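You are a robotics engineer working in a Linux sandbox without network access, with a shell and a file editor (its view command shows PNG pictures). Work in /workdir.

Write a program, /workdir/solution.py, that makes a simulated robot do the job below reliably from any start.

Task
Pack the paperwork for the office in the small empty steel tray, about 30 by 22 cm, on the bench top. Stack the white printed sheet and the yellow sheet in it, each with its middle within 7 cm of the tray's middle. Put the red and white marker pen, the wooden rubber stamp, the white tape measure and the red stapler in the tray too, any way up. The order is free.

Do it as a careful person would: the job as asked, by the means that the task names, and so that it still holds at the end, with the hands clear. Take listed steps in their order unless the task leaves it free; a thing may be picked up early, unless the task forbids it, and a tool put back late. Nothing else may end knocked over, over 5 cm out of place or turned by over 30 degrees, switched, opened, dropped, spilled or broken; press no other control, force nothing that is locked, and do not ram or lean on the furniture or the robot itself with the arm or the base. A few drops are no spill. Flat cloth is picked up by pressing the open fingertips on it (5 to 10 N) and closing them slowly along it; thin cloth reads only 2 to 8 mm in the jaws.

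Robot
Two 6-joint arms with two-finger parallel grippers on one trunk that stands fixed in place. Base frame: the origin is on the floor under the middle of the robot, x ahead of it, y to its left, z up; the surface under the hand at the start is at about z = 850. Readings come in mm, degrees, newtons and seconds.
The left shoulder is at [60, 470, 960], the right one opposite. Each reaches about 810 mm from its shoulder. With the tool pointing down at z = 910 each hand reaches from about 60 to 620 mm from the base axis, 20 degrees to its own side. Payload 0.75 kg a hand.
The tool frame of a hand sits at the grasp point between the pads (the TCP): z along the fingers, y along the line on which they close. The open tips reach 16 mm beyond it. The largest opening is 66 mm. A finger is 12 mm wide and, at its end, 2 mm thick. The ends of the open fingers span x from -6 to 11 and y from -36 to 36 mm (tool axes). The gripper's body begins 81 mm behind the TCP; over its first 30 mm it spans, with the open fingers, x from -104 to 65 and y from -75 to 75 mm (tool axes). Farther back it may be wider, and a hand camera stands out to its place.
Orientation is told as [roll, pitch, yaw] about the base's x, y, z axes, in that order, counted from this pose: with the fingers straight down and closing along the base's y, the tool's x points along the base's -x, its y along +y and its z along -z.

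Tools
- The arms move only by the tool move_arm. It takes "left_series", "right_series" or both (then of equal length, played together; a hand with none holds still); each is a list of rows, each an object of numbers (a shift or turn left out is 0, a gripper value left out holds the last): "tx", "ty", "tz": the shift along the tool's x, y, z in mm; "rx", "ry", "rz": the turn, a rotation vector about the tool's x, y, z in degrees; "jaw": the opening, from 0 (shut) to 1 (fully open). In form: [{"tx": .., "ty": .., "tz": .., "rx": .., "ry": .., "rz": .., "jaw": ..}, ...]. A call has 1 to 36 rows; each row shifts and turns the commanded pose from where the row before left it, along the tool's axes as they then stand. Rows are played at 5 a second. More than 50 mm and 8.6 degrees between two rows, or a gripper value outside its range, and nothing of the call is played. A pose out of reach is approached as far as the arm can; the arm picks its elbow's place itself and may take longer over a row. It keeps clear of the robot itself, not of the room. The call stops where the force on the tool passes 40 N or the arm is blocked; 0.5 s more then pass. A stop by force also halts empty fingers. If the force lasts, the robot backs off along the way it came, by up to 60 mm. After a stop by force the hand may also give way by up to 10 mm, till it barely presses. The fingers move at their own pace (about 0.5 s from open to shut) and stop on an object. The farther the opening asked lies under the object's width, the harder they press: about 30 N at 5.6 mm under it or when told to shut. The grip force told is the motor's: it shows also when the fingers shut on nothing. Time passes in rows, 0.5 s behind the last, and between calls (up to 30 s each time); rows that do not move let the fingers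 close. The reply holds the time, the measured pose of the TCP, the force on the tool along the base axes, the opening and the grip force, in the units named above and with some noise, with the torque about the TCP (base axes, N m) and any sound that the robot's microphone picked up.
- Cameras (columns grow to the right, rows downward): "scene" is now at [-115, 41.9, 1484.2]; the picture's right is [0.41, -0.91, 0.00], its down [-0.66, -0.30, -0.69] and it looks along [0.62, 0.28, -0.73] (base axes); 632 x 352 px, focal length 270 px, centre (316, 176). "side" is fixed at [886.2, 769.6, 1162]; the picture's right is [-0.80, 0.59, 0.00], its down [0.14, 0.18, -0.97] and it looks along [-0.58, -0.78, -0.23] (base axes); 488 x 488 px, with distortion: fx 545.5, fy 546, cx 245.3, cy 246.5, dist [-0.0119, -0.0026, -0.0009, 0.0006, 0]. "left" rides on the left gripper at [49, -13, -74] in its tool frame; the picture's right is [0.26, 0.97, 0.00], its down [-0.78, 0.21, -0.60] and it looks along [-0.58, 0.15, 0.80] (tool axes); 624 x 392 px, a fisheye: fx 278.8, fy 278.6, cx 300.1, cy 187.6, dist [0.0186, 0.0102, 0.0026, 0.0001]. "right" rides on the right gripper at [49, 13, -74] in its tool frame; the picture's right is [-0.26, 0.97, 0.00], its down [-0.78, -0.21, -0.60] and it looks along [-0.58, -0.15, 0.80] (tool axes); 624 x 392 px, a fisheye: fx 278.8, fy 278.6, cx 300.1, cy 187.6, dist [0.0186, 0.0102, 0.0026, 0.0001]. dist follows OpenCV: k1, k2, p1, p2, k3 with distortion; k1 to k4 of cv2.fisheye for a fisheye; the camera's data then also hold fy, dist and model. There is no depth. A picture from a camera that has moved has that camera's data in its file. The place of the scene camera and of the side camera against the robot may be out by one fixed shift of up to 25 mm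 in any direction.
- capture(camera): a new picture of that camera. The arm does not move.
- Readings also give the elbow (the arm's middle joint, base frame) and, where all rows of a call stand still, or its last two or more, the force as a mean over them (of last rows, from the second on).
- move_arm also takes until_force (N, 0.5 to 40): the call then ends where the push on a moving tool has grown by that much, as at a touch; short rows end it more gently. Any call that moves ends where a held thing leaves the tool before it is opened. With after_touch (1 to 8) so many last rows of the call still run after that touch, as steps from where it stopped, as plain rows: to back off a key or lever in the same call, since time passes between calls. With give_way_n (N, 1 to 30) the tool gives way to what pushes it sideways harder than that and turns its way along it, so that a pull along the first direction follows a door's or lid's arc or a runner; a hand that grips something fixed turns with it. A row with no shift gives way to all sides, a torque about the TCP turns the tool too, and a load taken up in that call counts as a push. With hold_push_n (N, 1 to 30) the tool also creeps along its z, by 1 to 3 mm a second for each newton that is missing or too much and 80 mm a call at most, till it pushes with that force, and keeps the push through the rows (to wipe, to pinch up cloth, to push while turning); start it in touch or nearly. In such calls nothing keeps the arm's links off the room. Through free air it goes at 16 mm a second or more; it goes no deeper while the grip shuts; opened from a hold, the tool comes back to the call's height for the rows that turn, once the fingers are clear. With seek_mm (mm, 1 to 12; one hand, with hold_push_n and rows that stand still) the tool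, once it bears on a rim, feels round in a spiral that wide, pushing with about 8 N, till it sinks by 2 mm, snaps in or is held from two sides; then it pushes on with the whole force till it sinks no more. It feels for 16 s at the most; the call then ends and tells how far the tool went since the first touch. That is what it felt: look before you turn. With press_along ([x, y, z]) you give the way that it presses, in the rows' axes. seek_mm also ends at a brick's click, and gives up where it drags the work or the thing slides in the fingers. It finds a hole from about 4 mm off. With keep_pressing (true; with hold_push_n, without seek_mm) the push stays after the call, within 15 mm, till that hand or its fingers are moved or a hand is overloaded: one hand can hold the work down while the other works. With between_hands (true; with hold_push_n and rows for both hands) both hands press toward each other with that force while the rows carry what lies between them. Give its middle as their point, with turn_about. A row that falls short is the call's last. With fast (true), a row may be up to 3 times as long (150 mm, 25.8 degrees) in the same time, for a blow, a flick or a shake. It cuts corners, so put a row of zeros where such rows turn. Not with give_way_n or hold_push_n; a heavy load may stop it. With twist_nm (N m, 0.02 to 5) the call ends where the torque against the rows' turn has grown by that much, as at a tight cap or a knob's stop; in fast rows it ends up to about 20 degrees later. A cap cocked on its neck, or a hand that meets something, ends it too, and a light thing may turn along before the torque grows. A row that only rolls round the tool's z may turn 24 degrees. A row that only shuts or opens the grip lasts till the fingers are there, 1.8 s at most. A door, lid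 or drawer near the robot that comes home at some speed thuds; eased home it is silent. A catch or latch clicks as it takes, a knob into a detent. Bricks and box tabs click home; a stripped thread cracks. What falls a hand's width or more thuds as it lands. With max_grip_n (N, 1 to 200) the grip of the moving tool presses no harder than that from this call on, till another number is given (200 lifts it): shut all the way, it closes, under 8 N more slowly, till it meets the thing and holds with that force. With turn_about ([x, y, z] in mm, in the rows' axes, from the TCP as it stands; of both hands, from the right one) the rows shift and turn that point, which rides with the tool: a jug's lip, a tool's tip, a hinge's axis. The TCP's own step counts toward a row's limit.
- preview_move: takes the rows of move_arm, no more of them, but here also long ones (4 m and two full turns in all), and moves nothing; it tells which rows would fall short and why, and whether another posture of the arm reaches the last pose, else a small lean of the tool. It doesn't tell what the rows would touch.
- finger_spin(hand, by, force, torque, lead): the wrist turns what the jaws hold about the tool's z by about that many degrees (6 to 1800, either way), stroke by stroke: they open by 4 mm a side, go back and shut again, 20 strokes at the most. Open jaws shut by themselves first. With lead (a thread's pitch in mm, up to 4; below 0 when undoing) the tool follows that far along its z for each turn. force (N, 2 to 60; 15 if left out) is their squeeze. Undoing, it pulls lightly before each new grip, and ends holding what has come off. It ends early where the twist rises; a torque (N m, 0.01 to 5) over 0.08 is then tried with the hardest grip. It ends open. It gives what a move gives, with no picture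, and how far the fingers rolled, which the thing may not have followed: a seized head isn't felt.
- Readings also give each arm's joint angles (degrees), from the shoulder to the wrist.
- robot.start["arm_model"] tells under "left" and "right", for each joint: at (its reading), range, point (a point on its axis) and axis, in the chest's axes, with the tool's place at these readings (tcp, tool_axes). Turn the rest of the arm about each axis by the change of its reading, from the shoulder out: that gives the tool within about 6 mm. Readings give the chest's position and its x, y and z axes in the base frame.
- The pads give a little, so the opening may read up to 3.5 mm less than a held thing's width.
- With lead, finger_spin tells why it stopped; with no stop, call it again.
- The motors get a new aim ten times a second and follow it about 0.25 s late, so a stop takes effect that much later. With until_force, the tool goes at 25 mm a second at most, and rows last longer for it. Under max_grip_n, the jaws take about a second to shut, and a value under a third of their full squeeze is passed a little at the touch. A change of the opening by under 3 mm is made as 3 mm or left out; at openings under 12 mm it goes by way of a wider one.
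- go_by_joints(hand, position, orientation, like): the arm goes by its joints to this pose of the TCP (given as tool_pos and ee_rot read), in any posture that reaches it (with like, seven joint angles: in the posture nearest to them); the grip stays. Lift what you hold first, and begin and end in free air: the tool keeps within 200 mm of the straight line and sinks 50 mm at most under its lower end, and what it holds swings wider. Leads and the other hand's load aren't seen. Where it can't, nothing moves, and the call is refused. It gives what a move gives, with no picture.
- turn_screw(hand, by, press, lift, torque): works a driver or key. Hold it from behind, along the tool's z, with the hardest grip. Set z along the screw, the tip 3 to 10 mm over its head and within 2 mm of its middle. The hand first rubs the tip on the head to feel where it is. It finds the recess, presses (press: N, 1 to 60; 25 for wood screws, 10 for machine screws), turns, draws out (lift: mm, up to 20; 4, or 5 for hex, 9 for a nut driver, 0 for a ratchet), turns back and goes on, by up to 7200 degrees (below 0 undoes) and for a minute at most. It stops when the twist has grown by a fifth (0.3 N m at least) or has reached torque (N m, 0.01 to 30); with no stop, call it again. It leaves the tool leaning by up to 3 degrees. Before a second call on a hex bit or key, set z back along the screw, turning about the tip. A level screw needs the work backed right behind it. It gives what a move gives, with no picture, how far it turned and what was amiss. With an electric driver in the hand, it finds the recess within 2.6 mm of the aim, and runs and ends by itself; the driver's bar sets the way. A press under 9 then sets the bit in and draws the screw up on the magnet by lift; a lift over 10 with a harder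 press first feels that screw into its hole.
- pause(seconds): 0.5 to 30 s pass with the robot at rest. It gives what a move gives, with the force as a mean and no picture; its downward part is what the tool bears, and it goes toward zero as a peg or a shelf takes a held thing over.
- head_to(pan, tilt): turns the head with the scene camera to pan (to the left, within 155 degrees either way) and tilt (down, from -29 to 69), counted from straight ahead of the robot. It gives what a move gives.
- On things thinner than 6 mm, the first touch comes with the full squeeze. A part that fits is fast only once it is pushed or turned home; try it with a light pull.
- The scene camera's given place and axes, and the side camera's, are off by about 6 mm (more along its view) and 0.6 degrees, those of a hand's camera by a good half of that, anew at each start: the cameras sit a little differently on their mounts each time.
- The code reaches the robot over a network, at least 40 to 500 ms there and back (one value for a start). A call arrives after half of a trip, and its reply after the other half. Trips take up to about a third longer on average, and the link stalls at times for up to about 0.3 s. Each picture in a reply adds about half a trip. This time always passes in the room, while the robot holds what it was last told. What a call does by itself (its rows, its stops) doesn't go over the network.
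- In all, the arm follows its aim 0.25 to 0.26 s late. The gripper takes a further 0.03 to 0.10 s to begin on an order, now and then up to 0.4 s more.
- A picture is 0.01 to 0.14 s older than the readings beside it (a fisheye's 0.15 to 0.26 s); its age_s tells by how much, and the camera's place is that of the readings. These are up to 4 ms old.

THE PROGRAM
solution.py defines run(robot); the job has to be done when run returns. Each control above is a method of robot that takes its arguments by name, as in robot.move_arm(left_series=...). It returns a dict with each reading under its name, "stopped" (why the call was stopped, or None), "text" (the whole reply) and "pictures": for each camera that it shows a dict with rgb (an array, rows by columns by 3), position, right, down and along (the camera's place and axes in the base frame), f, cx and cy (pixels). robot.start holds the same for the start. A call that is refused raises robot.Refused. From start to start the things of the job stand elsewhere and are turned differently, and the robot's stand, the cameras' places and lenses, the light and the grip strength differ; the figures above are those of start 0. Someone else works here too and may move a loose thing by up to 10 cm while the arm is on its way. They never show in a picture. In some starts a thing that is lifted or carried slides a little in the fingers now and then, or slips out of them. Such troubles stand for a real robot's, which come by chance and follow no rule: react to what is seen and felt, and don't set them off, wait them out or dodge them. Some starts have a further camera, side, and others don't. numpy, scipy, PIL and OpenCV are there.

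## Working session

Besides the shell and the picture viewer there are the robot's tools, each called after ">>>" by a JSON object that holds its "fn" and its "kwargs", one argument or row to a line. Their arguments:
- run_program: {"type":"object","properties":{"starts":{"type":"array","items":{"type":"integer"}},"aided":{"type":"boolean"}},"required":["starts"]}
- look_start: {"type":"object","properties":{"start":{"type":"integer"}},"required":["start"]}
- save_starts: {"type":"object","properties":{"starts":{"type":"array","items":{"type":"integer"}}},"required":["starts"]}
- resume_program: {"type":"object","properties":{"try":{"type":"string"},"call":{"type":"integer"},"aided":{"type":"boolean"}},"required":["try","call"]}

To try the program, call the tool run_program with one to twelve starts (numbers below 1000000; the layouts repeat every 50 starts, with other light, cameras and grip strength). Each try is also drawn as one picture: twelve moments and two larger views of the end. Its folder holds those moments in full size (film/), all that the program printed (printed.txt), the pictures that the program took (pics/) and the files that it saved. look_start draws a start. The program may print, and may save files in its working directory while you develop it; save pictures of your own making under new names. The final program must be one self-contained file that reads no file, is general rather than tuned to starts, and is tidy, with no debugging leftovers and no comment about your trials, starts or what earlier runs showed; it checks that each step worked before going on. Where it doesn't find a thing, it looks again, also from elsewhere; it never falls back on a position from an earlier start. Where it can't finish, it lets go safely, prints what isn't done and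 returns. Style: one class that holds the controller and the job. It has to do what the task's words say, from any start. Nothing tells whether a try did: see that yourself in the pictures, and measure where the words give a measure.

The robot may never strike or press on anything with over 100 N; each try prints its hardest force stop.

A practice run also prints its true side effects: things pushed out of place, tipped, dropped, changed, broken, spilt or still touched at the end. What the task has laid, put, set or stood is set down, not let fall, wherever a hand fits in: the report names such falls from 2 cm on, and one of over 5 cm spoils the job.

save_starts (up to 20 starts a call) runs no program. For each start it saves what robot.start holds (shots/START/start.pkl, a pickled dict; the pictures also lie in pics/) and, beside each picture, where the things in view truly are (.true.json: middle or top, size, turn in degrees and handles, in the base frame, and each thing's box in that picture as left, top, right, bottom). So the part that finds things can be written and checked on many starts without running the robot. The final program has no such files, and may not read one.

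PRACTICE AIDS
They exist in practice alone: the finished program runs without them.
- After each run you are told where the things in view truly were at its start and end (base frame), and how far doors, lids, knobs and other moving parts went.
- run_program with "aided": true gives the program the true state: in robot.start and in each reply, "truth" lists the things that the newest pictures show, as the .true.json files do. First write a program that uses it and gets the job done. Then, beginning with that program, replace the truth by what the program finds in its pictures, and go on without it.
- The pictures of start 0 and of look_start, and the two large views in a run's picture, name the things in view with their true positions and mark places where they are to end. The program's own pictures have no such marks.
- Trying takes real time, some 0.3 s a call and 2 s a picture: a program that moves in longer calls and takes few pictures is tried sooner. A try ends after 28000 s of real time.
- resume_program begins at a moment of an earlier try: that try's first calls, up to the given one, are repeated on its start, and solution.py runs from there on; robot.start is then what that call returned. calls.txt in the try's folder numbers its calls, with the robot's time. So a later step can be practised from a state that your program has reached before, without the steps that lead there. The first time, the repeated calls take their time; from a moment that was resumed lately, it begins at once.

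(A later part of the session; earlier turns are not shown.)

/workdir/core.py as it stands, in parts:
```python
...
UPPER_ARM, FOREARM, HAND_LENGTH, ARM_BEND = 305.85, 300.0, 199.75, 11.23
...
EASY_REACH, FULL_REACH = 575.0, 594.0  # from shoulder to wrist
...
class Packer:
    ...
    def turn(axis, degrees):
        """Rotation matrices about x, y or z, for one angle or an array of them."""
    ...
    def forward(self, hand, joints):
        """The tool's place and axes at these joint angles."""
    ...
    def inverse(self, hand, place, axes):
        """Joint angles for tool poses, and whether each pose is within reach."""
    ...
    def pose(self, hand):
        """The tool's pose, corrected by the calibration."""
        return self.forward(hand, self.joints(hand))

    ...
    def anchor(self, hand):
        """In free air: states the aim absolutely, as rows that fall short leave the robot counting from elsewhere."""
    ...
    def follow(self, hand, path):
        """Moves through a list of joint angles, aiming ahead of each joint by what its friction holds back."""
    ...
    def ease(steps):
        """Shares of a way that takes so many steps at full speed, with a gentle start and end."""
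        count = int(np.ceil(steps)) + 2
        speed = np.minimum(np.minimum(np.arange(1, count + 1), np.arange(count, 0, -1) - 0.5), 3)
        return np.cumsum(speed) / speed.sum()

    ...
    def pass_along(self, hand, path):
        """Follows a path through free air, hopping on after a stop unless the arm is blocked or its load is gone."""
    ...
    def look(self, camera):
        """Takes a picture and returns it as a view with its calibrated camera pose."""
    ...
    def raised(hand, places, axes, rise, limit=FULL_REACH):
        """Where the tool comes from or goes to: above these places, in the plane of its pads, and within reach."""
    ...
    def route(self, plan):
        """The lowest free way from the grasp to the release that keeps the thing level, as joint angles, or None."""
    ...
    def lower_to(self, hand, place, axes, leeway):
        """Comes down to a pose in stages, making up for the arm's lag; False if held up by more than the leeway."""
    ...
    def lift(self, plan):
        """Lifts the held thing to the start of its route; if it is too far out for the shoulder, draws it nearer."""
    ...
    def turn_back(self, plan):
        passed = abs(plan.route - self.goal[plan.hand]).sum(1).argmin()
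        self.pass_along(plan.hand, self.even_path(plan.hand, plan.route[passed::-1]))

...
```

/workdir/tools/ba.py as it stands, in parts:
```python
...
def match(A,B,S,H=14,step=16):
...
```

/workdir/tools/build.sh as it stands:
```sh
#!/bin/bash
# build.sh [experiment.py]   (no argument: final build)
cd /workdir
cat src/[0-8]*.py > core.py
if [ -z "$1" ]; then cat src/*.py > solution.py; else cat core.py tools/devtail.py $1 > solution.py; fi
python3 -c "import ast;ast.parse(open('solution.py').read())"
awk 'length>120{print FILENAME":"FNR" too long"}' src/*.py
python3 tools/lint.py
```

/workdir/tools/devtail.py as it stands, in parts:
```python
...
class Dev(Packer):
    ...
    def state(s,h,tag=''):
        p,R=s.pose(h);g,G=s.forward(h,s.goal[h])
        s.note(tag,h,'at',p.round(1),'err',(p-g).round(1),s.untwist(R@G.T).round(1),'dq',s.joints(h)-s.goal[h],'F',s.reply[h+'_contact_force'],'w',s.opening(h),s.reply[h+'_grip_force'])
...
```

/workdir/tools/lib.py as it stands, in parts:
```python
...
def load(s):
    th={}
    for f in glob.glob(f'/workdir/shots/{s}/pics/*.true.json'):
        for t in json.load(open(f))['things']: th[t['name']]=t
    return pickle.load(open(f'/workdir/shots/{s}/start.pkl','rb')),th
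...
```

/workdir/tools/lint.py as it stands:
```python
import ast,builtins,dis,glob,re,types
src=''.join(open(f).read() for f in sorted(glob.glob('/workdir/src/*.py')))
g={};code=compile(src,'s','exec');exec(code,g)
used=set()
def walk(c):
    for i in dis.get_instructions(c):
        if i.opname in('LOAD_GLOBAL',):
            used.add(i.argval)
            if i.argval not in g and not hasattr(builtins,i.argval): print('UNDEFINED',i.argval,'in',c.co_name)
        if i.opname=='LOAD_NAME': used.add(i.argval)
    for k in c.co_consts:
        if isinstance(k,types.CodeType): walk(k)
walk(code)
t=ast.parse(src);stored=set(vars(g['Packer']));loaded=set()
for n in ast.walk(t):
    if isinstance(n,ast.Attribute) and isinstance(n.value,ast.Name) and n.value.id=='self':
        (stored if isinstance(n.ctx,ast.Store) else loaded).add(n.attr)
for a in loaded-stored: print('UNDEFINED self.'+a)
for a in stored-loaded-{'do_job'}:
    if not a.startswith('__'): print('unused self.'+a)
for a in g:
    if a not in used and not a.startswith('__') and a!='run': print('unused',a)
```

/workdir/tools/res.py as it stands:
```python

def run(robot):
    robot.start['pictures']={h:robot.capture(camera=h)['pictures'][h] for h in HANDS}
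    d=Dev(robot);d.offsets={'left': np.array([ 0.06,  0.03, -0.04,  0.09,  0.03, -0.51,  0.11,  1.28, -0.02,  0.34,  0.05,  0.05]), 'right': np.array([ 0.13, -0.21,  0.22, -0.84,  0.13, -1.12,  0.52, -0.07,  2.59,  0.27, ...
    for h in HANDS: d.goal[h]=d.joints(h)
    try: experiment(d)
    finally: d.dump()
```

```bash
cd /workdir && grep -h "MOVED sample tray" runs/*/log.txt | head; grep -l "MOVED sample tray" runs/*/log.txt; for r in runs/028_start58 runs/029_start58 runs/029_start62 runs/015_start12 runs/029_start61 runs/015_start11 runs/029_start67 runs/015_start17; do echo $r $(grep -m1 "spot tray" $r/log.txt | cut -c1-100); done; cat tools/reslog.py | head -40; ls exp
```

```text
   >> call 115 MOVED sample tray [440.0, 200.0, 872.0] -> [355.0, 192.0, 872.0] yaw 0.0 -> 1.0 tilt 0
runs/029_start62/log.txt
runs/028_start58 [63 89s v28] spot tray True [468. 106.] yaw 0 att 0 score 0.45 | truth d [-3. 3.] z 872.0 yaw -1.0
runs/029_start58 [63 88s v28] spot tray True [469. 106.] yaw 0 att 0 score 0.51 | truth d [-2. 3.] z 872.0 yaw -1.0
runs/029_start62 [63 102s v28] spot tray True [436. 200.] yaw 360 att 0 score 0.55 | truth d [-4. 0.] z 872.0 yaw 0.
runs/015_start12 [63 108s v28] spot tray True [436. 200.] yaw 360 att 0 score 0.54 | truth d [-4. 0.] z 872.0 yaw 0.
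runs/029_start61 [63 87s v28] spot tray True [402. 94.] yaw 178 att 0 score 0.51 | truth d [3. 0.] z 872.0 yaw -2.0
runs/015_start11 [63 94s v28] spot tray True [402. 92.] yaw 178 att 0 score 0.48 | truth d [ 3. -2.] z 872.0 yaw -2.
runs/029_start67 [63 89s v28] spot tray True [346. 48.] yaw 2 att 0 score 0.50 | truth d [ 2. -3.] z 872.0 yaw -178.
runs/015_start17 [63 101s v28] spot tray True [346. 48.] yaw 2 att 0 score 0.48 | truth d [ 2. -3.] z 872.0 yaw -178
"""reslog.py RUN -> tools/res.py: resume header that takes the calibration from the log and looks anew"""
import sys,re
l=[x for x in open(f'/workdir/runs/{sys.argv[1]}/log.txt') if 'calibrated' in x][0]
o=l[l.index('{'):].strip().replace('array','np.array')
open('/workdir/tools/res.py','w').write(f'''
def run(robot):
    robot.start['pictures']={{h:robot.capture(camera=h)['pictures'][h] for h in HANDS}}
    d=Dev(robot);d.offsets={o}
    for h in HANDS: d.goal[h]=d.joints(h)
    try: experiment(d)
    finally: d.dump()
''')
faults.py
x2.py
x3.py
x4.py
```

```bash
cd /workdir && python3 - <<'E'
import pickle,numpy as np
np.set_printoptions(precision=1,suppress=True,linewidth=160)
d=pickle.load(open('runs/029_start62/data.pkl','rb'))
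for m in d['moves']:
    if 110<=m[0]<=121:
        print(m[0],m[1],m[2],'cmd',m[3],'q0',m[4],'q1',m[5],m[6],m[7]); 
        if m[0]==115: print(m[11])
print(d['offsets'])
E
cat tools/mkres.py | head -40; cat tools/off.py | head -40
```

```text
110 left 5 cmd [ 15.   50.6  38.7  20.7  77.5 -73.5] q0 [ 15.2  49.6  34.   19.8  83.6 -71.9] q1 [ 15.2  51.4  38.8  20.2  77.6 -73.2] [11.6, -2.9, 5.2] True
111 left 5 cmd [ 14.9  51.7  39.4  21.   74.7 -74.9] q0 [ 15.2  51.4  38.8  20.2  77.6 -73.2] q1 [ 15.1  52.4  39.5  20.6  75.4 -74.4] [-30.2, 8.0, -2.6] True
112 left 6 cmd [ 14.9  51.7  39.4  21.   74.7 -74.9] q0 [ 15.1  52.4  39.5  20.6  75.4 -74.4] q1 [ 15.   52.4  39.7  20.9  74.8 -74.9] [-3.7, 0.0, 1.1] True
113 left 1 cmd [ 14.9  51.7  39.4  21.   74.7 -74.9] q0 [ 15.   52.4  39.7  20.9  74.8 -74.9] q1 [ 15.   52.4  39.7  20.9  74.8 -74.9] [-4.4, -0.4, 2.3] True
115 left 7 cmd [ 15.   44.   36.7  20.5  82.7 -72. ] q0 [ 15.   52.4  39.7  20.9  74.8 -74.9] q1 [ 14.9  47.5  37.2  20.   82.8 -71.9] [36.7, -9.3, 1.2] True
t: 249.4
left_tool_pos: [624.4, 249.1, 963.7]
left_ee_rot: [5.7, -23.0, -87.6]
left_contact_force: [36.7, -9.3, 1.2]
left_wrist_torque: [-0.07, 0.31, -0.09]
left_width: 32.4
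left_grip_force: 26.1
left_joint angles: [14.9, 47.5, 0.0, 37.2, 20.0, 82.8, -71.9]
left_elbow: [312.9, 403.0, 1119.0]
right_tool_pos: [356.3, -507.9, 1092.2]
right_ee_rot: [4.0, -0.1, -8.2]
right_contact_force: [12.3, -1.4, 3.4]
right_wrist_torque: [0.01, -0.3, -0.08]
right_width: 66.0
right_grip_force: 0.0
right_joint angles: [-10.0, -11.3, 0.0, 96.5, 4.1, 94.9, -1.5]
right_elbow: [59.1, -470.0, 1265.7]
left joints allow a turn about the tool's z of: [100.0, -240.0]
chest position: [-0.1, -0.1, 959.9]
chest axes: [[1.0, 0.0, 0.0], [0.0, 1.0, 0.0], [0.0, 0.0, 1.0]]
head pan, tilt: [3.0, 48.1]
116 left 8 cmd [ 22.2  15.4  85.6  20.6  60.2 -70.4] q0 [ 14.9  47.5  37.2  20.   82.8 -71.9] q1 [ 21.9  20.4  85.7  20.4  60.8 -70.5] [20.9, -7.6, -1.8] True
119 left 6 cmd [ 15.2  44.7  37.8  20.6  81.6 -72.4] q0 [ 21.9  20.4  85.7  20.4  60.8 -70.5] q1 [ 15.3  47.   39.6  20.2  81.1 -72.5] [-33.0, 8.0, -8.9] True
120 left 3 cmd [ 15.5  43.   40.   20.6  80.5 -72.3] q0 [ 15.3  47.   39.6  20.2  81.1 -72.5] q1 [ 15.3  47.2  40.1  20.2  80.8 -72.3] [20.5, -5.2, 3.5] True
121 left 11 cmd [ 26.9  -0.7 105.7  19.9  53.1 -66. ] q0 [ 15.3  47.2  40.1  20.2  80.8 -72.3] q1 [ 26.6   4.  105.5  19.7  53.7 -65.7] [16.8, -7.4, -3.0] True
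{'left': array([ 1.1,  0.2, -0.2, -2.7,  1. , -4.7, -1.9, -0.6,  2.3,  0.1, -0.1,  0.1]), 'right': array([ 0.8,  0.1,  0. , -2.7,  1.4,  0.4, -0.9, -2. ,  1.7,  0. , -0.1, -0.1]), 'scene': array([  0. ,   0. ,   0. ,   0. ,   0. ,   0. , -12.9,   5.8,   0.6,  -0.2,  -0.2,   0. ])}
"""mkres.py RUN -> tools/res.py: literal with the world of that run, for resume_program"""
import sys,pickle,zlib,base64
d=pickle.load(open(f'/workdir/runs/{sys.argv[1]}/data.pkl','rb'))
w=dict(d['world'],mount=d['mount'])
if len(sys.argv)>2: w['things']=[t for n,t in d['history'] if n<=int(sys.argv[2])][-1]
open('/workdir/tools/res.py','w').write(f'''
import zlib,base64
RES=pickle.loads(zlib.decompress(base64.b64decode({base64.b64encode(zlib.compress(pickle.dumps(w)))!r})))
def run(robot):
    robot.start.setdefault('pictures',{{}})
    for h in HANDS: robot.start['pictures'].setdefault(h,dict(position=np.zeros(3),right=[1,0,0],down=[0,1,0],along=[0,0,1]))
    d=Dev(robot);vars(d).update(RES);d.snapshot()
    for h in HANDS: d.goal[h]=d.joints(h)
    try: experiment(d)
    finally: d.dump()
''')
"""offline: a Packer fed with saved views"""
import sys,pickle,os,importlib,time
sys.path.insert(0,'/workdir');sys.path.insert(0,'/workdir/tools')
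os.system('cd /workdir; cat src/[0-8]*.py > core.tmp$$; mv core.tmp$$ core.py')
from lib import *
import core
from core import *
def off(run):
    d=pickle.load(open(f'/workdir/runs/{run}/data.pkl','rb'))
    if 'views' not in d:
        import glob
        d['views']=sum([pickle.load(open(f,'rb')) for f in sorted(glob.glob(f'/workdir/runs/{run}/views*.pkl'))],[])
    P=Packer.__new__(Packer);P.offsets=d['offsets'];P.mount=d['mount'];P.note=lambda *a:None;P.data=d
    V=[SimpleNamespace(**v) for v in d['views']]
    for v in V: v.clear=P.clear_pixels(v,v.reply.get(v.camera+'_width'))
    return P,V
SETS=['006_start0','005_start1','005_start2']+[f'006_start{i}' for i in range(3,14)]
def virt(P,v,c,half=60,n=300,up=(0,0,1)):
    """pinhole crop aimed at c; returns image and projector"""
    c=np.array(c,float);z=c-v.place;D=np.linalg.norm(z);z/=D
    up=np.array(up,float)
    if abs(z@up)>0.98: up=np.array([1,0,0.])
    x=np.cross(z,up);x/=np.linalg.norm(x);y=np.cross(z,x)
    g=(np.arange(n)+.5-n/2)*2*half/n
    pts=c+g[None,:,None]*x+g[:,None,None]*y
    im=cv2.remap(v.rgb,P.project(v,pts),None,cv2.INTER_CUBIC)
    def pr(p):
        q=np.asarray(p,float)-v.place;s=D/(q@z)
        return np.stack([q@x*s,q@y*s],-1)*n/2/half+n/2-.5
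    return im,pr
def poly(im,uv,col=(0,255,0),hull=True):
    p=np.round(np.asarray(uv)*16).astype(np.int32)
    cv2.polylines(im,[cv2.convexHull(p) if hull else p],True,col,1,cv2.LINE_AA,4)
def plane(P,v,o,a,b,ra,rb,s=3,step=10):
    A=np.arange(ra[0],ra[1],1/s);B=np.arange(rb[1],rb[0],-1/s)
    pts=np.asarray(o,float)+A[None,:,None]*np.asarray(a,float)+B[:,None,None]*np.asarray(b,float)
    im=cv2.remap(v.rgb,P.project(v,pts),None,cv2.INTER_CUBIC);im=(255*(im/255.)**0.65).astype(np.uint8);g=im.copy()
    for t in range(ra[0],ra[1],step):
        x=int((t-ra[0])*s);cv2.line(g,(x,0),(x,9999),(0,255,255) if t else (255,255,0),1)
    for t in range(rb[0],rb[1],step):
```

```bash
cd /workdir && python3 tools/mkres.py 029_start62 114 && cat > exp/x5.py <<'E'
def experiment(d):
    h='left'
    def tell(tag):
        d.look('scene');d.state(h,tag);t=d.truth['sample tray'];print(tag,d.pose(h)[0].round(),t['centre'],t.get('yaw'))
    tell('start')
    q=d.goal[h].copy()
    d.follow(h,np.linspace(q,q+[0,-9,0,0,0,0],7)[1:]);tell('shoulder up only')
    q=d.goal[h].copy()
    d.follow(h,np.linspace(q,q+[0,0,-2,0,8,0],5)[1:]);tell('wrist in')
    q=d.goal[h].copy()
    d.follow(h,np.linspace(q,[23.,13,85,18,61,-75],12)[1:]);tell('over tray')
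E
tools/build.sh "tools/res.py exp/x5.py"
```

```text
(no output)
```

>>> {"fn": "resume_program", "kwargs": {
  "try": "029_start62",
  "call": 114,
  "aided": true
}}

```text
start 62: the program ran to its end; ended at 255 s after 7 calls; force stops 1, the hardest at 40 N; side effects: tape measure is still touched; picture: runs/030_start62/film.png
truly, at the start (base frame, mm): cube test sheet middle [410.0, -40.0, 850.0], its own corners [[493.0, 58.0, 850.0], [345.0, 71.0, 850.0], [327.0, -138.0, 850.0], [475.0, -151.0, 850.0]], 100% lying open; sample tray middle [440.0, 200.0, 872.0], turned 0.0 degrees; delivery note middle [410.0, 440.0, 850.0], its own corners [[471.0, 553.0, 850.0], [324.0, 535.0, 850.0], [349.0, 327.0, 850.0], [496.0, 345.0, 850.0]], 100% lying open; marker pen middle [518.0, -326.0, 859.0], turned -16.0 degrees; rubber stamp middle [382.0, -281.0, 889.0], turned 168.0 degrees; stapler middle [573.0, -107.0, 866.0], turned 171.0 degrees; tape measure middle [641.0, 243.0, 883.0], turned -90.0 degrees; stapler arm middle [572.0, -107.0, 891.0], turned to -0.0 degrees (shut 0.0, open 9.0)
truly, at the end (base frame, mm): cube test sheet middle [465.0, 202.0, 868.0], its own corners [[375.0, 285.0, 854.0], [359.0, 138.0, 854.0], [548.0, 120.0, 906.0], [560.0, 267.0, 908.0]], 92% lying open; sample tray middle [424.0, 199.0, 872.0], turned 0.0 degrees; delivery note middle [440.0, 200.0, 872.0], its own corners [[540.0, 134.0, 903.0], [533.0, 281.0, 888.0], [336.0, 269.0, 866.0], [343.0, 122.0, 865.0]], 97% lying open; marker pen middle [518.0, -326.0, 859.0], turned -16.0 degrees; rubber stamp middle [382.0, -281.0, 889.0], turned 168.0 degrees; stapler middle [573.0, -107.0, 866.0], turned 171.0 degrees; tape measure middle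 [502.0, 228.0, 989.0], turned -87.0 degrees; probe thermometer middle [340.0, -620.0, 860.0], turned -90.0 degrees; rebound hammer plunger middle [700.0, 317.0, 875.0], slid to -0.0 (shut 0.0, open 60.0); mould oil pot middle [730.0, 180.0, 872.0], turned -90.0 degrees; cover meter middle [450.0, -681.0, 893.0], turned -90.0 degrees; mould of fresh concrete middle [640.0, -500.0, 906.0], turned -90.0 degrees; rebound hammer middle [700.0, 470.0, 877.0], turned -90.0 degrees; stapler arm middle [572.0, -107.0, 891.0], turned to -0.0 degrees (shut 0.0, open 9.0); mould of fresh concrete middle [640.0, -670.0, 906.0], turned -90.0 degrees; ultrasonic pulse tester sliding probe middle [870.0, 294.0, 914.0], slid to 0.0 (shut 0.0, open 46.0)
truly, parts that move: stapler arm turns from 0 (shut) to 9 (open) degrees: -0 at the start, -0 to -0 on the way, -0 at the end; rebound hammer plunger slides from 0 (shut) to 60 (open) mm: -0 at the start, -0 to -0 on the way, -0 at the end; ultrasonic pulse tester sliding probe slides from 0 (shut) to 46 (open) mm: 0 at the start, 0 to 0 on the way, 0 at the end; ultrasonic pulse tester power switch turns from 0 (shut) to 60 (open) degrees: 0 at the start, 0 to 0 on the way, 0 at the end; ultrasonic pulse tester pulse button slides from 0 (shut) to 4 (open) mm: -0 at the start, -0 to -0 on the way, -0 at the end; cube height gauge jaw slides from 0 (shut) to 80 (open) mm: 0.3 at the start, 0.3 to 0.3 on the way, 0.3 at the end; bench scale tare button slides from 0 (shut) to 2 (open) mm: -0 at the start, -0 to -0 on the way, -0 at the end; tag printer lid turns from 0 (shut) to 85 (open) degrees: -0 at the start, -0 to -0 on the way, -0 at the end
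start [636. 241. 898.] [440.0, 200.0, 872.0] 0.0
shoulder up only [636. 241. 915.] [440.0, 200.0, 872.0] 0.0
wrist in [617. 246. 923.] [440.0, 200.0, 872.0] 0.0
over tray [ 495.  227. 1006.] [424.0, 199.0, 872.0] 0.0
```

```bash
cd /workdir && ls runs/030_start62/film; cat runs/030_start62/log.txt | cut -c1-250; cat runs/030_start62/calls.txt | tail -8
```

```text
00_0s.png
01_23s.png
02_37s.png
03_54s.png
04_74s.png
05_95s.png
06_137s.png
07_165s.png
08_203s.png
09_238s.png
10_249s.png
11_255s.png
[1 247s v0] start left at [635.7 240.9 898.5] err [0. 0. 0.] [0. 0. 0.] dq [0. 0. 0. 0. 0. 0.] F [-4.8, 0.5, 1.7] w 32.7 27.8
   >> call 1 MOVED tape measure [641.0, 243.0, 884.0] -> [642.0, 243.0, 900.0] yaw -91.0 -> -91.0 tilt 4
   !! call 2 move_arm {'stopped': 'stopped in row 4 (left hand): the force on the tool passed its limit at 40 N (the readings are from after the stop); the commanded pose is now the measured one'}
[3 249s v1] shoulder up only left at [636.3 241.5 915.2] err [0. 0. 0.] [0. 0. 0.] dq [0. 0. 0. 0. 0. 0.] F [-16.4, 4.4, -3.2] w 32.4 25.7
   >> call 3 MOVED tape measure [642.0, 243.0, 900.0] -> [621.0, 248.0, 908.0] yaw -91.0 -> -94.0 tilt 1
[5 251s v2] wrist in left at [616.6 245.8 923.2] err [0.9 0.1 1.1] [ 0.  -0.3 -0.1] dq [ 0.   0.1 -0.4 -0.1  0.1 -0.1] F [-0.3, -0.2, 0.5] w 32.4 26.2
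   >> call 5 MOVED cube test sheet [481.0, 202.0, 868.0] -> [465.0, 202.0, 868.0] yaw None -> None tilt None
   >> call 5 MOVED sample tray [440.0, 200.0, 872.0] -> [424.0, 199.0, 872.0] yaw 0.0 -> 0.0 tilt 0
   >> call 5 MOVED delivery note [456.0, 201.0, 872.0] -> [440.0, 200.0, 872.0] yaw None -> None tilt None
   >> call 5 MOVED tape measure [621.0, 248.0, 908.0] -> [502.0, 228.0, 990.0] yaw -94.0 -> -87.0 tilt 13
[7 254s v3] over tray left at [ 495.3  227.3 1006.3] err [  0.4   0.5 -12.9] [0.5 1.  0.2] dq [-0.01  1.    0.77 -0.08 -0.7   0.01] F [20.0, -7.3, -0.8] w 31.8 24.3
114 247.0 s capture
115 247.4 s capture
116 249.1 s move_arm
117 249.3 s capture
118 251.0 s move_arm
119 251.2 s capture
120 254.3 s move_arm
121 254.6 s capture
```

View /workdir/runs/030_start62/film.png

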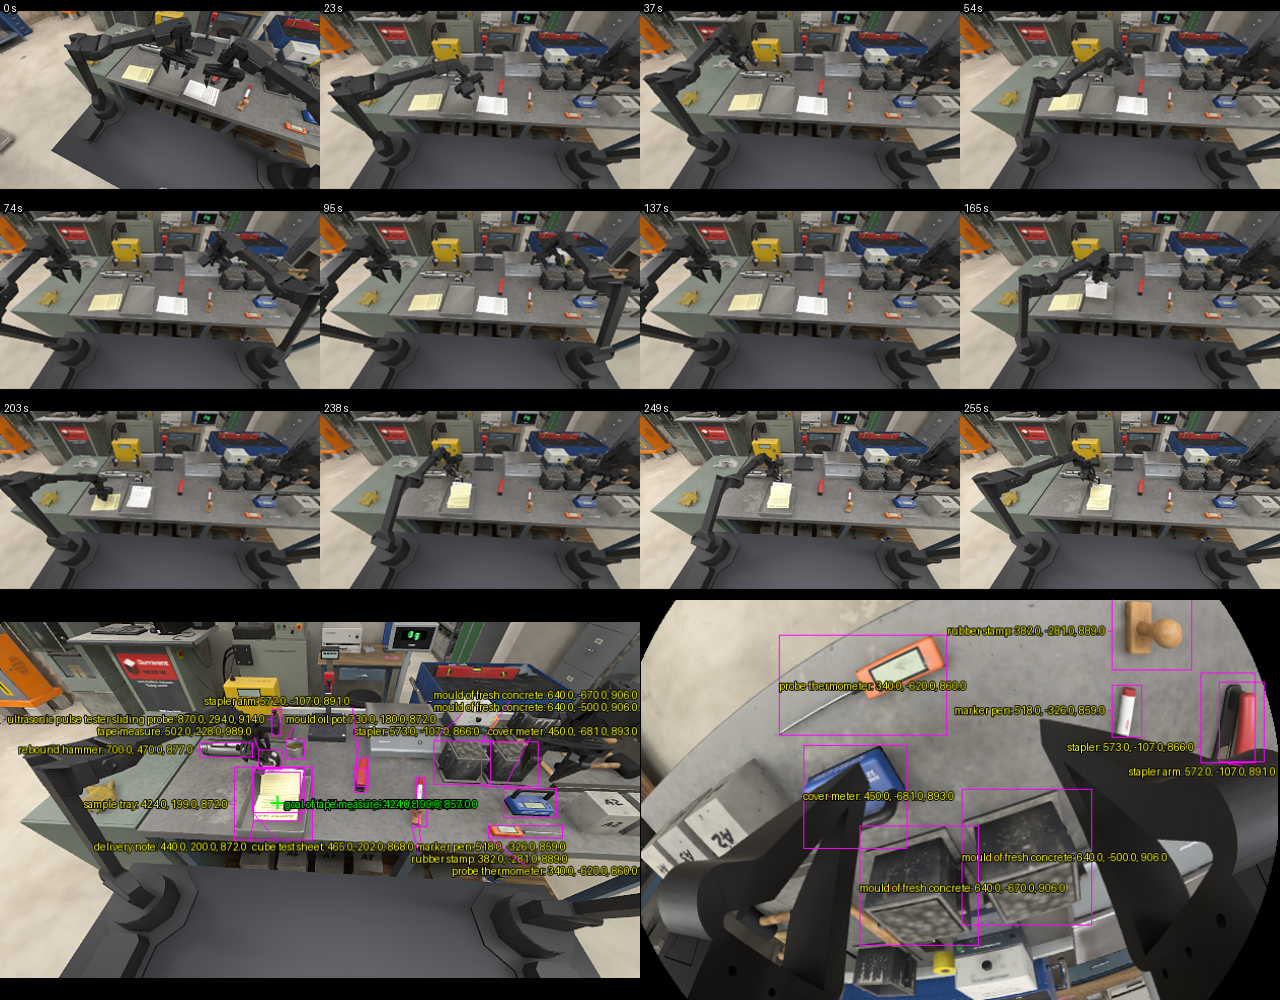

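```bash
cd /workdir; cat > tools/lag.py <<'E'
import pickle,glob,re,numpy as np,sys
sys.path.insert(0,'/workdir')
np.set_printoptions(precision=1,suppress=True,linewidth=200)
rows=[]
for r in sorted(glob.glob('runs/0[123]*')):
    try: d=pickle.load(open(r+'/data.pkl','rb'));L=open(r+'/log.txt').read()
    except Exception as e: continue
    if 'moves' not in d or int(r[5:8])<15: continue
    M={m[0]:m for m in d['moves']}
    for x in re.finditer(r'\[(\d+) \S+ \S+\] lifted True',L):
        n=int(x[1]);m=M.get(n);c=M.get(n+1)
        if not m or not c: continue
        q=m[5];rw=305.85*np.sin(np.radians(q[1]+11.23))+300*np.sin(np.radians(q[1]+q[2]))
        p=m[10][0] if len(m)>10 else None
        rt=np.hypot(p[0]-60,abs(p[1]-(470 if m[1]=='left' else -470))) if p is not None else 0
        rows.append((q[1]-m[3][1],r[5:],n,m[8],m[1],round(rw),round(rt),m[4][1:3],q[1:3],m[2],'carry',c[2],c[5][1:3],round(c[5][1]-c[3][1],1),c[7]))
rows.sort(key=lambda x:-x[0])
for x in rows[:45]: print(round(x[0],1),*x[1:])
print(len(rows),np.percentile([x[0] for x in rows],[10,25,50,75,90]))
E
python3 tools/lag.py
```

```text
4.3 025_start28 117 tape measure left 570 643 [55.8 38.1] [50.7 37.5] 7 carry 12 [ 10.2 101.2] 2.9 True
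4.2 029_start62 120 tape measure left 560 605 [47.  39.6] [47.2 40.1] 3 carry 11 [  4.  105.5] 4.7 True
4.1 029_start64 118 tape measure left 558 654 [50.1 50.4] [46.3 45.8] 7 carry 16 [  1.4 114.9] 2.6 True
4.0 029_start61 119 tape measure left 563 577 [52.5 43.8] [47.9 41.6] 7 carry 9 [23.6 80.7] 3.1 True
4.0 027_start50 183 stapler left 559 666 [51.6 46.8] [46.7 43.8] 7 carry 13 [  8.1 105.1] 2.4 True
3.9 029_start65 162 stapler right 543 622 [44.8 56.2] [41.5 46. ] 9 carry 18 [46.1 35.4] 0.3 True
3.9 026_start35 151 stapler right 549 654 [47.8 53. ] [43.4 47.1] 9 carry 17 [47.8 34.4] 0.8 True
3.9 029_start58 171 stapler right 559 654 [50.6 46.2] [46.7 41.8] 7 carry 20 [49.2 33.8] 0.9 True
3.8 027_start51 151 stapler right 569 673 [59.3 39.7] [50.7 42.2] 9 carry 15 [51.5 34.5] 0.4 True
3.8 026_start36 115 tape measure left 552 665 [49.2 49.7] [44.4 48.4] 7 carry 12 [  0.  113.1] 2.5 True
3.7 029_start67 188 stapler right 557 664 [52.1 47.5] [46.1 46.6] 7 carry 16 [35.8 61.6] 0.4 True
3.7 028_start60 118 tape measure left 544 562 [46.3 50.8] [41.6 47.1] 7 carry 12 [33.4 60.7] 3.1 True
3.7 026_start37 116 tape measure left 541 533 [43.9 53.1] [40.7 47.2] 7 carry 10 [35.4 54.2] 1.8 True
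3.7 027_start59 114 tape measure left 551 570 [49.  45.3] [43.9 44.4] 7 carry 8 [20.9 79.3] 3.0 True
3.6 028_start63 116 tape measure left 541 540 [46.6 48.3] [40.9 46.6] 7 carry 11 [45.7 35.1] 0.8 True
3.6 026_start34 114 tape measure left 561 659 [51.9 49.1] [47.6 45.9] 7 carry 17 [  6.1 111.8] 2.8 True
3.6 028_start58 172 stapler right 554 664 [46.6 54.8] [45.1 46.5] 7 carry 14 [50.1 33.8] 0.6 True
3.6 026_start37 155 stapler right 544 545 [43.2 60.9] [42.  51.5] 7 carry 25 [49.1 34.1] 0.8 True
3.6 027_start54 192 stapler right 548 662 [54.5 43.4] [43.4 51.9] 9 carry 18 [32.8 63.2] 0.5 True
3.6 025_start28 154 stapler right 544 623 [49.8 46.7] [41.9 45.5] 9 carry 13 [43.7 38.9] 0.2 True
3.6 026_start35 114 tape measure left 543 578 [47.1 46.4] [41.7 44.3] 7 carry 9 [19.7 79.8] 2.8 True
3.6 025_start26 151 stapler right 556 688 [52.4 49. ] [45.7 46.9] 9 carry 16 [50.5 33.5] 0.5 True
3.5 029_start61 156 stapler right 546 658 [48.9 50.9] [42.3 48.1] 9 carry 19 [40.3 48.2] 0.4 True
3.5 029_start62 115 tape measure left 560 606 [52.4 39.7] [47.5 37.2] 7 carry 8 [20.4 85.7] 5.0 True
3.5 023_start16 159 tape measure left 540 537 [41.4 58.1] [40.5 47.5] 7 carry 11 [39.2 47.1] 0.6 True
3.5 023_start19 150 tape measure left 549 540 [49.2 43.5] [43.7 41.4] 7 carry 10 [22.2 75.7] 3.1 True
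3.5 027_start54 128 tape measure left 546 575 [47.8 46.1] [42.4 44.2] 7 carry 8 [29.2 66.5] 3.3 True
3.4 029_start62 159 stapler right 545 618 [43.7 62. ] [42.  50.7] 9 carry 19 [48.4 33.7] 0.7 True
3.4 027_start55 192 stapler right 565 716 [61.1 38.2] [49.7 48. ] 9 carry 18 [41.7 55.6] 0.7 True
3.4 026_start33 165 stapler right 560 633 [53.4 45.5] [47.2 47. ] 7 carry 15 [49.1 37. ] 0.6 True
3.4 023_start16 198 stapler right 550 676 [55.5 43.3] [44.2 51.8] 9 carry 14 [48.5 37.2] 0.9 True
3.4 023_start16 136 tape measure left 539 548 [45.  51.4] [40.1 48.4] 7 carry 4 [36.2 54.6] 3.1 True
3.4 026_start34 154 stapler right 541 628 [44.  62.1] [41.  53.4] 9 carry 16 [49.7 32.5] 1.0 True
3.4 025_start27 177 stapler right 542 642 [45.4 55.9] [41.2 48.2] 9 carry 18 [46. 36.] 0.8 True
3.4 023_start19 197 stapler right 573 711 [60.2 44. ] [52.6 43.9] 9 carry 16 [55.8 33.4] 0.9 True
3.4 025_start29 116 tape measure left 515 510 [34.9 70. ] [33.8 60.7] 7 carry 11 [33.8 56.2] 0.4 True
3.4 027_start50 118 tape measure left 551 557 [48.2 47.3] [43.8 45.1] 7 carry 7 [17.6 85.4] 2.7 True
3.4 027_start50 147 marker pen right 569 604 [55.4 46.5] [51.4 46.3] 6 carry 17 [34.7 73.1] 1.5 True
3.4 025_start29 155 stapler right 529 591 [38.7 65.8] [37.6 56.9] 7 carry 14 [47.7 33.5] 0.7 True
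3.4 029_start64 165 stapler right 488 589 [34.4 83.6] [30.6 78.1] 7 carry 22 [52.  34.8] 1.6 True
3.4 028_start52 114 tape measure left 546 573 [48.4 47.9] [42.3 46.8] 7 carry 8 [14.8 90.2] 2.8 True
3.3 027_start51 114 tape measure left 505 505 [32.8 73.9] [31.3 64.3] 7 carry 12 [22.2 77.3] 2.9 True
3.3 028_start53 172 stapler right 504 575 [34.8 77.7] [31.7 67.9] 9 carry 20 [48.4 34.4] 0.7 True
3.3 026_start32 154 stapler right 524 644 [39.8 71.4] [36.9 61.8] 9 carry 13 [49.9 34. ] 0.9 True
3.3 027_start51 171 rubber stamp left 571 722 [58.4 36.5] [51.2 38.9] 7 carry 22 [18.4 92.2] 2.2 True
212 [1.3 1.8 2.6 3.2 3.6]
```

```bash
cd /workdir && cat > exp/x5.py <<'E'
def experiment(d):
    h='left'
    def tray(): return np.array(d.truth['sample tray']['centre'])
    d.look('scene')
    plan=d.plan('tape measure',[]);print(plan.place.round(),d.pose(h)[0].round(),d.forward(h,plan.route[0])[0].round())
    d.trim[h]=np.array([0,-1.5,-0.3,0,0,0])
    def mk(rise,pace):
        ends=((plan.place, plan.axes), (plan.end_place, plan.end_axes))
        start, end = (d.raised(h, place, axes, rise, limit) - axes[:, 2] * HAND_LENGTH for (place, axes), limit in zip(ends, (EASY_REACH, FULL_REACH)))
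        shares = np.r_[0, d.ease(np.linalg.norm(end - start) / pace)]
        axes = d.turn("z", shares * 0) @ plan.axes
        places = start + shares[:, None] * (end - start) + axes[..., 2] * HAND_LENGTH
        return d.inverse(h, places, axes)[0]
    plan.route=mk(102,26);d.lift(plan);d.anchor(h)
    for rise,pace in ((102,26),(94,26),(86,26),(86,10),(80,10),(80,26),(74,10),(68,10),(74,26),(62,10),(68,26)):
        d.lower_to(h,plan.place+(0,0,3),plan.axes,99)
        t0=tray()
        plan.route=mk(rise,pace);ok=d.lift(plan);z0=d.pose(h)[0][2]
        ok2=d.pass_along(h,plan.route[1:]);z1=d.pose(h)[0][2];d.look('scene')
        print(rise,pace,ok,ok2,'lift err',round(z0-d.forward(h,plan.route[0])[0][2]),'end err',round(z1-d.forward(h,plan.route[-1])[0][2]),round(d.pose(h)[0][2]-z1),'tray',tray()-t0,'tape z',d.truth['tape measure']['centre'][2])
        d.turn_back(plan)
        if np.linalg.norm(tray()[:2]-(440,200))>25: break
E
tools/build.sh "tools/res.py exp/x5.py"
```

```text
(no output)
```

>>> {"fn": "resume_program", "kwargs": {
  "try": "029_start62",
  "call": 114,
  "aided": true
}}

```text
start 62: the program ran to its end; ended at 375 s after 63 calls; force stops 0; side effects: sample tray was pushed out of place; tape measure is still touched; picture: runs/031_start62/film.png
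truly, at the start (base frame, mm): cube test sheet middle [410.0, -40.0, 850.0], its own corners [[493.0, 58.0, 850.0], [345.0, 71.0, 850.0], [327.0, -138.0, 850.0], [475.0, -151.0, 850.0]], 100% lying open; sample tray middle [440.0, 200.0, 872.0], turned 0.0 degrees; delivery note middle [410.0, 440.0, 850.0], its own corners [[471.0, 553.0, 850.0], [324.0, 535.0, 850.0], [349.0, 327.0, 850.0], [496.0, 345.0, 850.0]], 100% lying open; marker pen middle [518.0, -326.0, 859.0], turned -16.0 degrees; rubber stamp middle [382.0, -281.0, 889.0], turned 168.0 degrees; stapler middle [573.0, -107.0, 866.0], turned 171.0 degrees; tape measure middle [641.0, 243.0, 883.0], turned -90.0 degrees; stapler arm middle [572.0, -107.0, 891.0], turned to -0.0 degrees (shut 0.0, open 9.0)
truly, at the end (base frame, mm): cube test sheet middle [375.0, 194.0, 870.0], its own corners [[282.0, 272.0, 854.0], [274.0, 125.0, 854.0], [456.0, 117.0, 914.0], [462.0, 264.0, 914.0]], 89% lying open; sample tray middle [348.0, 194.0, 872.0], turned 0.0 degrees; delivery note middle [333.0, 190.0, 868.0], its own corners [[432.0, 120.0, 895.0], [428.0, 268.0, 888.0], [230.0, 261.0, 859.0], [235.0, 113.0, 855.0]], 97% lying open; marker pen middle [518.0, -326.0, 859.0], turned -16.0 degrees; rubber stamp middle [382.0, -281.0, 889.0], turned 168.0 degrees; stapler middle [573.0, -107.0, 866.0], turned 171.0 degrees; tape measure middle [629.0, 244.0, 935.0], turned -90.0 degrees; rebound hammer plunger middle [700.0, 317.0, 875.0], slid to -0.0 (shut 0.0, open 60.0); mould oil pot middle [730.0, 180.0, 872.0], turned -90.0 degrees; probe thermometer middle [340.0, -620.0, 860.0], turned -90.0 degrees; ultrasonic pulse tester sliding probe middle [870.0, 294.0, 914.0], slid to 0.0 (shut 0.0, open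 46.0); rebound hammer middle [700.0, 470.0, 877.0], turned -90.0 degrees; cover meter middle [450.0, -681.0, 893.0], turned -90.0 degrees; mould of fresh concrete middle [640.0, -500.0, 906.0], turned -90.0 degrees; stapler arm middle [572.0, -107.0, 891.0], turned to -0.0 degrees (shut 0.0, open 9.0); mould of fresh concrete middle [640.0, -670.0, 906.0], turned -90.0 degrees
truly, parts that move: stapler arm turns from 0 (shut) to 9 (open) degrees: -0 at the start, -0 to -0 on the way, -0 at the end; rebound hammer plunger slides from 0 (shut) to 60 (open) mm: -0 at the start, -0 to -0 on the way, -0 at the end; ultrasonic pulse tester sliding probe slides from 0 (shut) to 46 (open) mm: 0 at the start, 0 to 0 on the way, 0 at the end
[637. 242. 898.] [636. 241. 898.] [620. 245. 964.]
102 26 True True lift err -12 end err 3 0 tray [0. 0. 0.] tape z 985.0
94 26 True True lift err -14 end err 2 0 tray [0. 0. 0.] tape z 973.0
86 26 True True lift err -13 end err 3 0 tray [0. 0. 0.] tape z 966.0
86 10 True True lift err -12 end err 2 0 tray [0. 0. 0.] tape z 965.0
80 10 True True lift err -11 end err 4 0 tray [0. 0. 0.] tape z 961.0
80 26 True True lift err -14 end err 4 0 tray [0. 0. 0.] tape z 961.0
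74 10 True True lift err -13 end err 3 0 tray [0. 0. 0.] tape z 954.0
68 10 True True lift err -12 end err 4 0 tray [0. 0. 0.] tape z 948.0
74 26 True True lift err -10 end err 5 0 tray [0. 0. 0.] tape z 950.0
62 10 True True lift err -10 end err 2 0 tray [-92.  -6.   0.] tape z 931.0
```

```bash
cd /workdir && python3 - <<'E'
import pickle,numpy as np
np.set_printoptions(precision=1,suppress=True,linewidth=160)
d=pickle.load(open('runs/031_start62/data.pkl','rb'))
for m in d['moves']:
    if m[0]<=22 or m[0]>50:
        print(m[0],m[2],'cmd',m[3][[1,2,4]],'q0',m[4][[1,2,4]],'q1',m[5][[1,2,4]],'lag',(m[5]-m[3])[[1,2,4]],m[6],m[10][0])
d=pickle.load(open('runs/029_start62/data.pkl','rb'))
for m in d['moves']:
    if 108<=m[0]<=126:
        print(m[0],m[2],'cmd',m[3][[1,2,4]],'q0',m[4][[1,2,4]],'q1',m[5][[1,2,4]],'lag',(m[5]-m[3])[[1,2,4]],m[6],m[10][0])
E
```

```text
2 10 cmd [40.5 36.9 85.9] q0 [52.4 39.7 74.8] q1 [43.  38.4 85.2] lag [ 2.5  1.5 -0.7] [1.0, 0.5, -11.4] [ 611.2  250.6 1001.3]
4 8 cmd [51.  35.8 77.6] q0 [42.9 37.5 86. ] q1 [51.4 37.2 77.6] lag [0.4 1.4 0. ] [-32.6, 8.2, -5.8] [639.4 241.5 925.9]
5 5 cmd [52.4 38.2 75.7] q0 [51.4 37.2 77.6] q1 [52.9 38.6 75.8] lag [0.5 0.4 0.1] [6.7, -2.8, 5.8] [641.2 246.  903. ]
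6 10 cmd [40.8 36.5 86.4] q0 [52.9 38.6 75.8] q1 [44.2 37.7 86.3] lag [ 3.4  1.2 -0.1] [0.7, -0.2, -10.5] [610.8 252.9 992.9]
7 7 cmd [13.3 81.3 66.3] q0 [44.2 37.7 86.3] q1 [15.9 81.8 66.4] lag [2.6 0.5 0.1] [20.9, -7.7, 1.4] [ 492.7  226.2 1010.3]
9 5 cmd [41.1 36.8 85.5] q0 [15.9 81.8 66.4] q1 [41.6 38.2 85.3] lag [ 0.5  1.4 -0.2] [-31.5, 7.5, -12.4] [ 608.2  245.6 1016.8]
10 9 cmd [51.2 34.9 77.9] q0 [41.6 38.2 85.3] q1 [52.  35.2 78.6] lag [0.8 0.3 0.7] [-16.0, 4.4, -2.0] [643.3 245.3 931.1]
11 6 cmd [52.  39.4 75.1] q0 [52.  35.2 78.6] q1 [51.9 39.5 75.1] lag [-0.1  0.1  0. ] [23.3, -5.1, 15.1] [641.8 245.5 909.3]
12 9 cmd [41.2 37.7 84.9] q0 [51.9 39.5 75.1] q1 [44.5 38.9 84.6] lag [ 3.3  1.2 -0.3] [4.7, -1.9, -9.7] [612.4 249.9 983.4]
13 7 cmd [13.8 82.2 65.2] q0 [44.5 38.9 84.6] q1 [16.8 82.1 65.7] lag [ 3.  -0.1  0.5] [21.5, -8.2, -0.1] [ 495.7  227.1 1001.9]
15 6 cmd [42.  36.8 84.9] q0 [16.8 82.1 65.7] q1 [42.  39.1 84.3] lag [-0.   2.3 -0.6] [-32.0, 6.8, -11.7] [ 610.8  247.6 1008.8]
16 9 cmd [51.7 34.1 78.3] q0 [42.  39.1 84.3] q1 [51.8 36.1 77.6] lag [ 0.1  2.  -0.7] [-18.7, 4.7, -2.2] [643.5 244.1 928. ]
17 6 cmd [52.7 37.6 76.4] q0 [51.8 36.1 77.6] q1 [52.3 37.9 76.5] lag [-0.4  0.3  0.1] [-13.7, 4.1, 5.8] [641.5 245.  914.1]
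18 9 cmd [42.7 36.  85.4] q0 [52.3 37.9 76.5] q1 [46.5 36.6 85.6] lag [3.8 0.6 0.2] [1.7, -1.2, -12.4] [616.1 249.8 975.6]
19 7 cmd [13.8 83.6 63.6] q0 [46.5 36.6 85.6] q1 [16.5 84.  63.6] lag [2.7 0.4 0. ] [20.1, -7.9, -1.1] [493.1 225.4 994.3]
21 6 cmd [42.4 37.5 83.6] q0 [16.5 84.  63.6] q1 [41.9 40.7 82.4] lag [-0.5  3.2 -1.2] [-31.3, 8.4, -11.5] [ 612.8  246.7 1000.6]
22 8 cmd [52.1 33.1 78.9] q0 [41.9 40.7 82.4] q1 [52.1 35.5 78.5] lag [ 0.   2.4 -0.4] [-25.9, 7.1, -4.5] [641.9 243.8 928.9]
51 6 cmd [44.4 37.3 81.9] q0 [17.7 85.6 60.9] q1 [44.3 39.9 81. ] lag [-0.1  2.6 -0.9] [-31.7, 8.1, -10.5] [620.2 243.9 981.9]
52 7 cmd [51.7 33.7 78.5] q0 [44.3 39.9 81. ] q1 [51.1 37.6 77.3] lag [-0.6  3.9 -1.2] [-31.3, 7.7, -6.3] [641.  245.  927.5]
53 6 cmd [53.5 35.8 77. ] q0 [51.1 37.6 77.3] q1 [52.6 37.3 76.7] lag [-0.9  1.5 -0.3] [-30.2, 7.7, 3.0] [642.9 245.7 913.6]
54 8 cmd [44.6 34.3 84.8] q0 [52.6 37.3 76.7] q1 [47.  37.5 83.5] lag [ 2.4  3.2 -1.3] [0.2, -0.4, -11.1] [621.5 250.5 966.7]
55 7 cmd [16.  82.2 63.2] q0 [47.  37.5 83.5] q1 [18.5 83.  63. ] lag [ 2.5  0.8 -0.2] [21.4, -7.2, -0.7] [501.2 224.2 984.3]
57 6 cmd [45.  35.  83.9] q0 [18.5 83.  63. ] q1 [45.2 36.9 83.2] lag [ 0.2  1.9 -0.7] [-21.1, 4.7, -6.7] [620.5 242.8 989.1]
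58 7 cmd [51.4 34.4 78.3] q0 [45.2 36.9 83.2] q1 [51.6 36.3 78.3] lag [ 0.2  1.9 -0. ] [-29.7, 7.5, -5.1] [641.  245.9 928.6]
59 6 cmd [52.6 37.8 75.8] q0 [51.6 36.3 78.3] q1 [50.9 39.2 75. ] lag [-1.7  1.4 -0.8] [19.6, -4.2, 20.6] [643.5 244.5 922.4]
60 7 cmd [45.  36.4 82.4] q0 [50.9 39.2 75. ] q1 [48.  37.8 82.2] lag [ 3.   1.4 -0.2] [29.1, -8.0, -1.9] [623.8 247.  954.9]
61 15 cmd [16.2 85.  60.3] q0 [48.  37.8 82.2] q1 [18.7 85.7 59.8] lag [ 2.5  0.7 -0.5] [21.9, -7.7, -1.4] [502.5 228.6 968.4]
63 6 cmd [45.5 36.9 81.5] q0 [18.7 85.7 59.8] q1 [45.  40.3 79.9] lag [-0.5  3.4 -1.6] [-31.3, 7.2, -9.0] [623.1 243.8 973.3]
108 1 cmd [49.1 33.5 83.5] q0 [49.6 34.1 83.6] q1 [49.6 34.  83.6] lag [0.5 0.5 0.1] [-31.6, 8.1, -6.6] [629.1 245.5 959.6]
110 5 cmd [50.6 38.7 77.5] q0 [49.6 34.  83.6] q1 [51.4 38.8 77.6] lag [0.8 0.1 0.1] [11.6, -2.9, 5.2] [634.5 244.  916.2]
111 5 cmd [51.7 39.4 74.7] q0 [51.4 38.8 77.6] q1 [52.4 39.5 75.4] lag [0.7 0.1 0.7] [-30.2, 8.0, -2.6] [639.2 243.  903.5]
112 6 cmd [51.7 39.4 74.7] q0 [52.4 39.5 75.4] q1 [52.4 39.7 74.8] lag [0.7 0.3 0.1] [-3.7, 0.0, 1.1] [640.9 243.3 902.6]
113 1 cmd [51.7 39.4 74.7] q0 [52.4 39.7 74.8] q1 [52.4 39.7 74.8] lag [0.7 0.3 0.1] [-4.4, -0.4, 2.3] [640.9 243.3 902.7]
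115 7 cmd [44.  36.7 82.7] q0 [52.4 39.7 74.8] q1 [47.5 37.2 82.8] lag [3.5 0.5 0.1] [36.7, -9.3, 1.2] [624.4 249.1 963.7]
116 8 cmd [15.4 85.6 60.2] q0 [47.5 37.2 82.8] q1 [20.4 85.7 60.8] lag [5.  0.1 0.6] [20.9, -7.6, -1.8] [498.9 228.5 953.4]
119 6 cmd [44.7 37.8 81.6] q0 [20.4 85.7 60.8] q1 [47.  39.6 81.1] lag [ 2.3  1.8 -0.5] [-33.0, 8.0, -8.9] [621.7 245.5 955.4]
120 3 cmd [43.  40.  80.5] q0 [47.  39.6 81.1] q1 [47.2 40.1 80.8] lag [4.2 0.1 0.3] [20.5, -5.2, 3.5] [621.6 245.5 951.1]
121 11 cmd [ -0.7 105.7  53.1] q0 [47.2 40.1 80.8] q1 [  4.  105.5  53.7] lag [ 4.7 -0.2  0.6] [16.8, -7.4, -3.0] [414.8 231.8 972.8]
123 6 cmd [  5.3 109.5  45.9] q0 [  4.  105.5  53.7] q1 [  7.6 109.6  46.3] lag [2.3 0.1 0.4] [1.1, -0.3, 3.6] [419.2 232.9 930.2]
124 6 cmd [  8.4 110.5  42.6] q0 [  7.6 109.6  46.3] q1 [ 10.3 110.3  43.2] lag [ 1.9 -0.2  0.6] [-3.0, 1.1, 7.0] [425.3 233.9 909.4]
125 3 cmd [  8.4 110.5  42.6] q0 [ 10.3 110.3  43.2] q1 [ 10.7 110.3  43.2] lag [ 2.3 -0.2  0.6] [0.1, 0.2, 4.9] [425.4 235.1 905.8]
126 8 cmd [ -0.4 103.6  55.3] q0 [ 10.7 110.3  43.2] q1 [  3.7 104.4  55.3] lag [4.1 0.8 0. ] [0.0, 0.0, -9.7] [415.1 232.8 979.6]
```

```bash
cd /workdir && python3 - <<'E'
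import pickle,numpy as np,glob,re,collections
d=pickle.load(open('runs/029_start62/data.pkl','rb'))
for m in d['moves']:
    if m[0]==116: print(m[11])
C=collections.Counter()
for r in sorted(glob.glob('runs/0[23]*')):
    try: d=pickle.load(open(r+'/data.pkl','rb'))
    except: continue
    for m in d['moves']:
        if len(m)>11:
            for l in m[11].split('\n'):
                k=re.sub(r'-?\d+\.?\d*','#',l)
                if not re.match(r'(left|right)_|t:|chest|head',k): C[k[:230]]+=1
for k,v in C.most_common(30): print(v,k)
E
```

```text
t: 252.3
left_tool_pos: [498.9, 228.5, 953.4]
left_ee_rot: [4.6, -22.5, -85.2]
left_contact_force: [20.9, -7.6, -1.8]
left_wrist_torque: [-0.01, 0.35, -0.12]
left_width: 31.8
left_grip_force: 24.0
left_joint angles: [21.9, 20.4, 0.0, 85.7, 20.4, 60.8, -70.5]
left_elbow: [209.0, 410.4, 1220.1]
right_tool_pos: [356.3, -507.6, 1092.1]
right_ee_rot: [4.1, -0.1, -8.2]
right_contact_force: [3.3, 1.0, 4.0]
right_wrist_torque: [-0.06, 0.31, -0.03]
right_width: 66.0
right_grip_force: 0.2
right_joint angles: [-10.0, -11.3, 0.0, 96.5, 4.1, 94.9, -1.5]
right_elbow: [59.1, -470.0, 1265.7]
left joints allow a turn about the tool's z of: [100.0, -240.0]
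chest position: [-0.1, -0.1, 959.9]
chest axes: [[1.0, 0.0, 0.0], [0.0, 1.0, 0.0], [0.0, 0.0, 1.0]]
head pan, tilt: [3.0, 48.1]
2603 left joints allow a turn about the tool's z of: [#, #]
2440 right joints allow a turn about the tool's z of: [#, #]
638 stops so far: #, the hardest at # N
26 stopped in row # (right hand): the force on the tool passed its limit at # N (the readings are from after the stop); the commanded pose is now the measured one
12 stopped in row # (left hand): the held thing left the tool; the commanded pose is now the measured one
10 stopped in row # (left hand): the force on the tool passed its limit at # N (the readings are from after the stop); the commanded pose is now the measured one
8 left hand out of reach, approached as far as the arm can: row # (row #: the arm can't take that pose from this posture; short by # mm and # degrees)
2 stopped in row # (right hand): the held thing left the tool; the commanded pose is now the measured one
```

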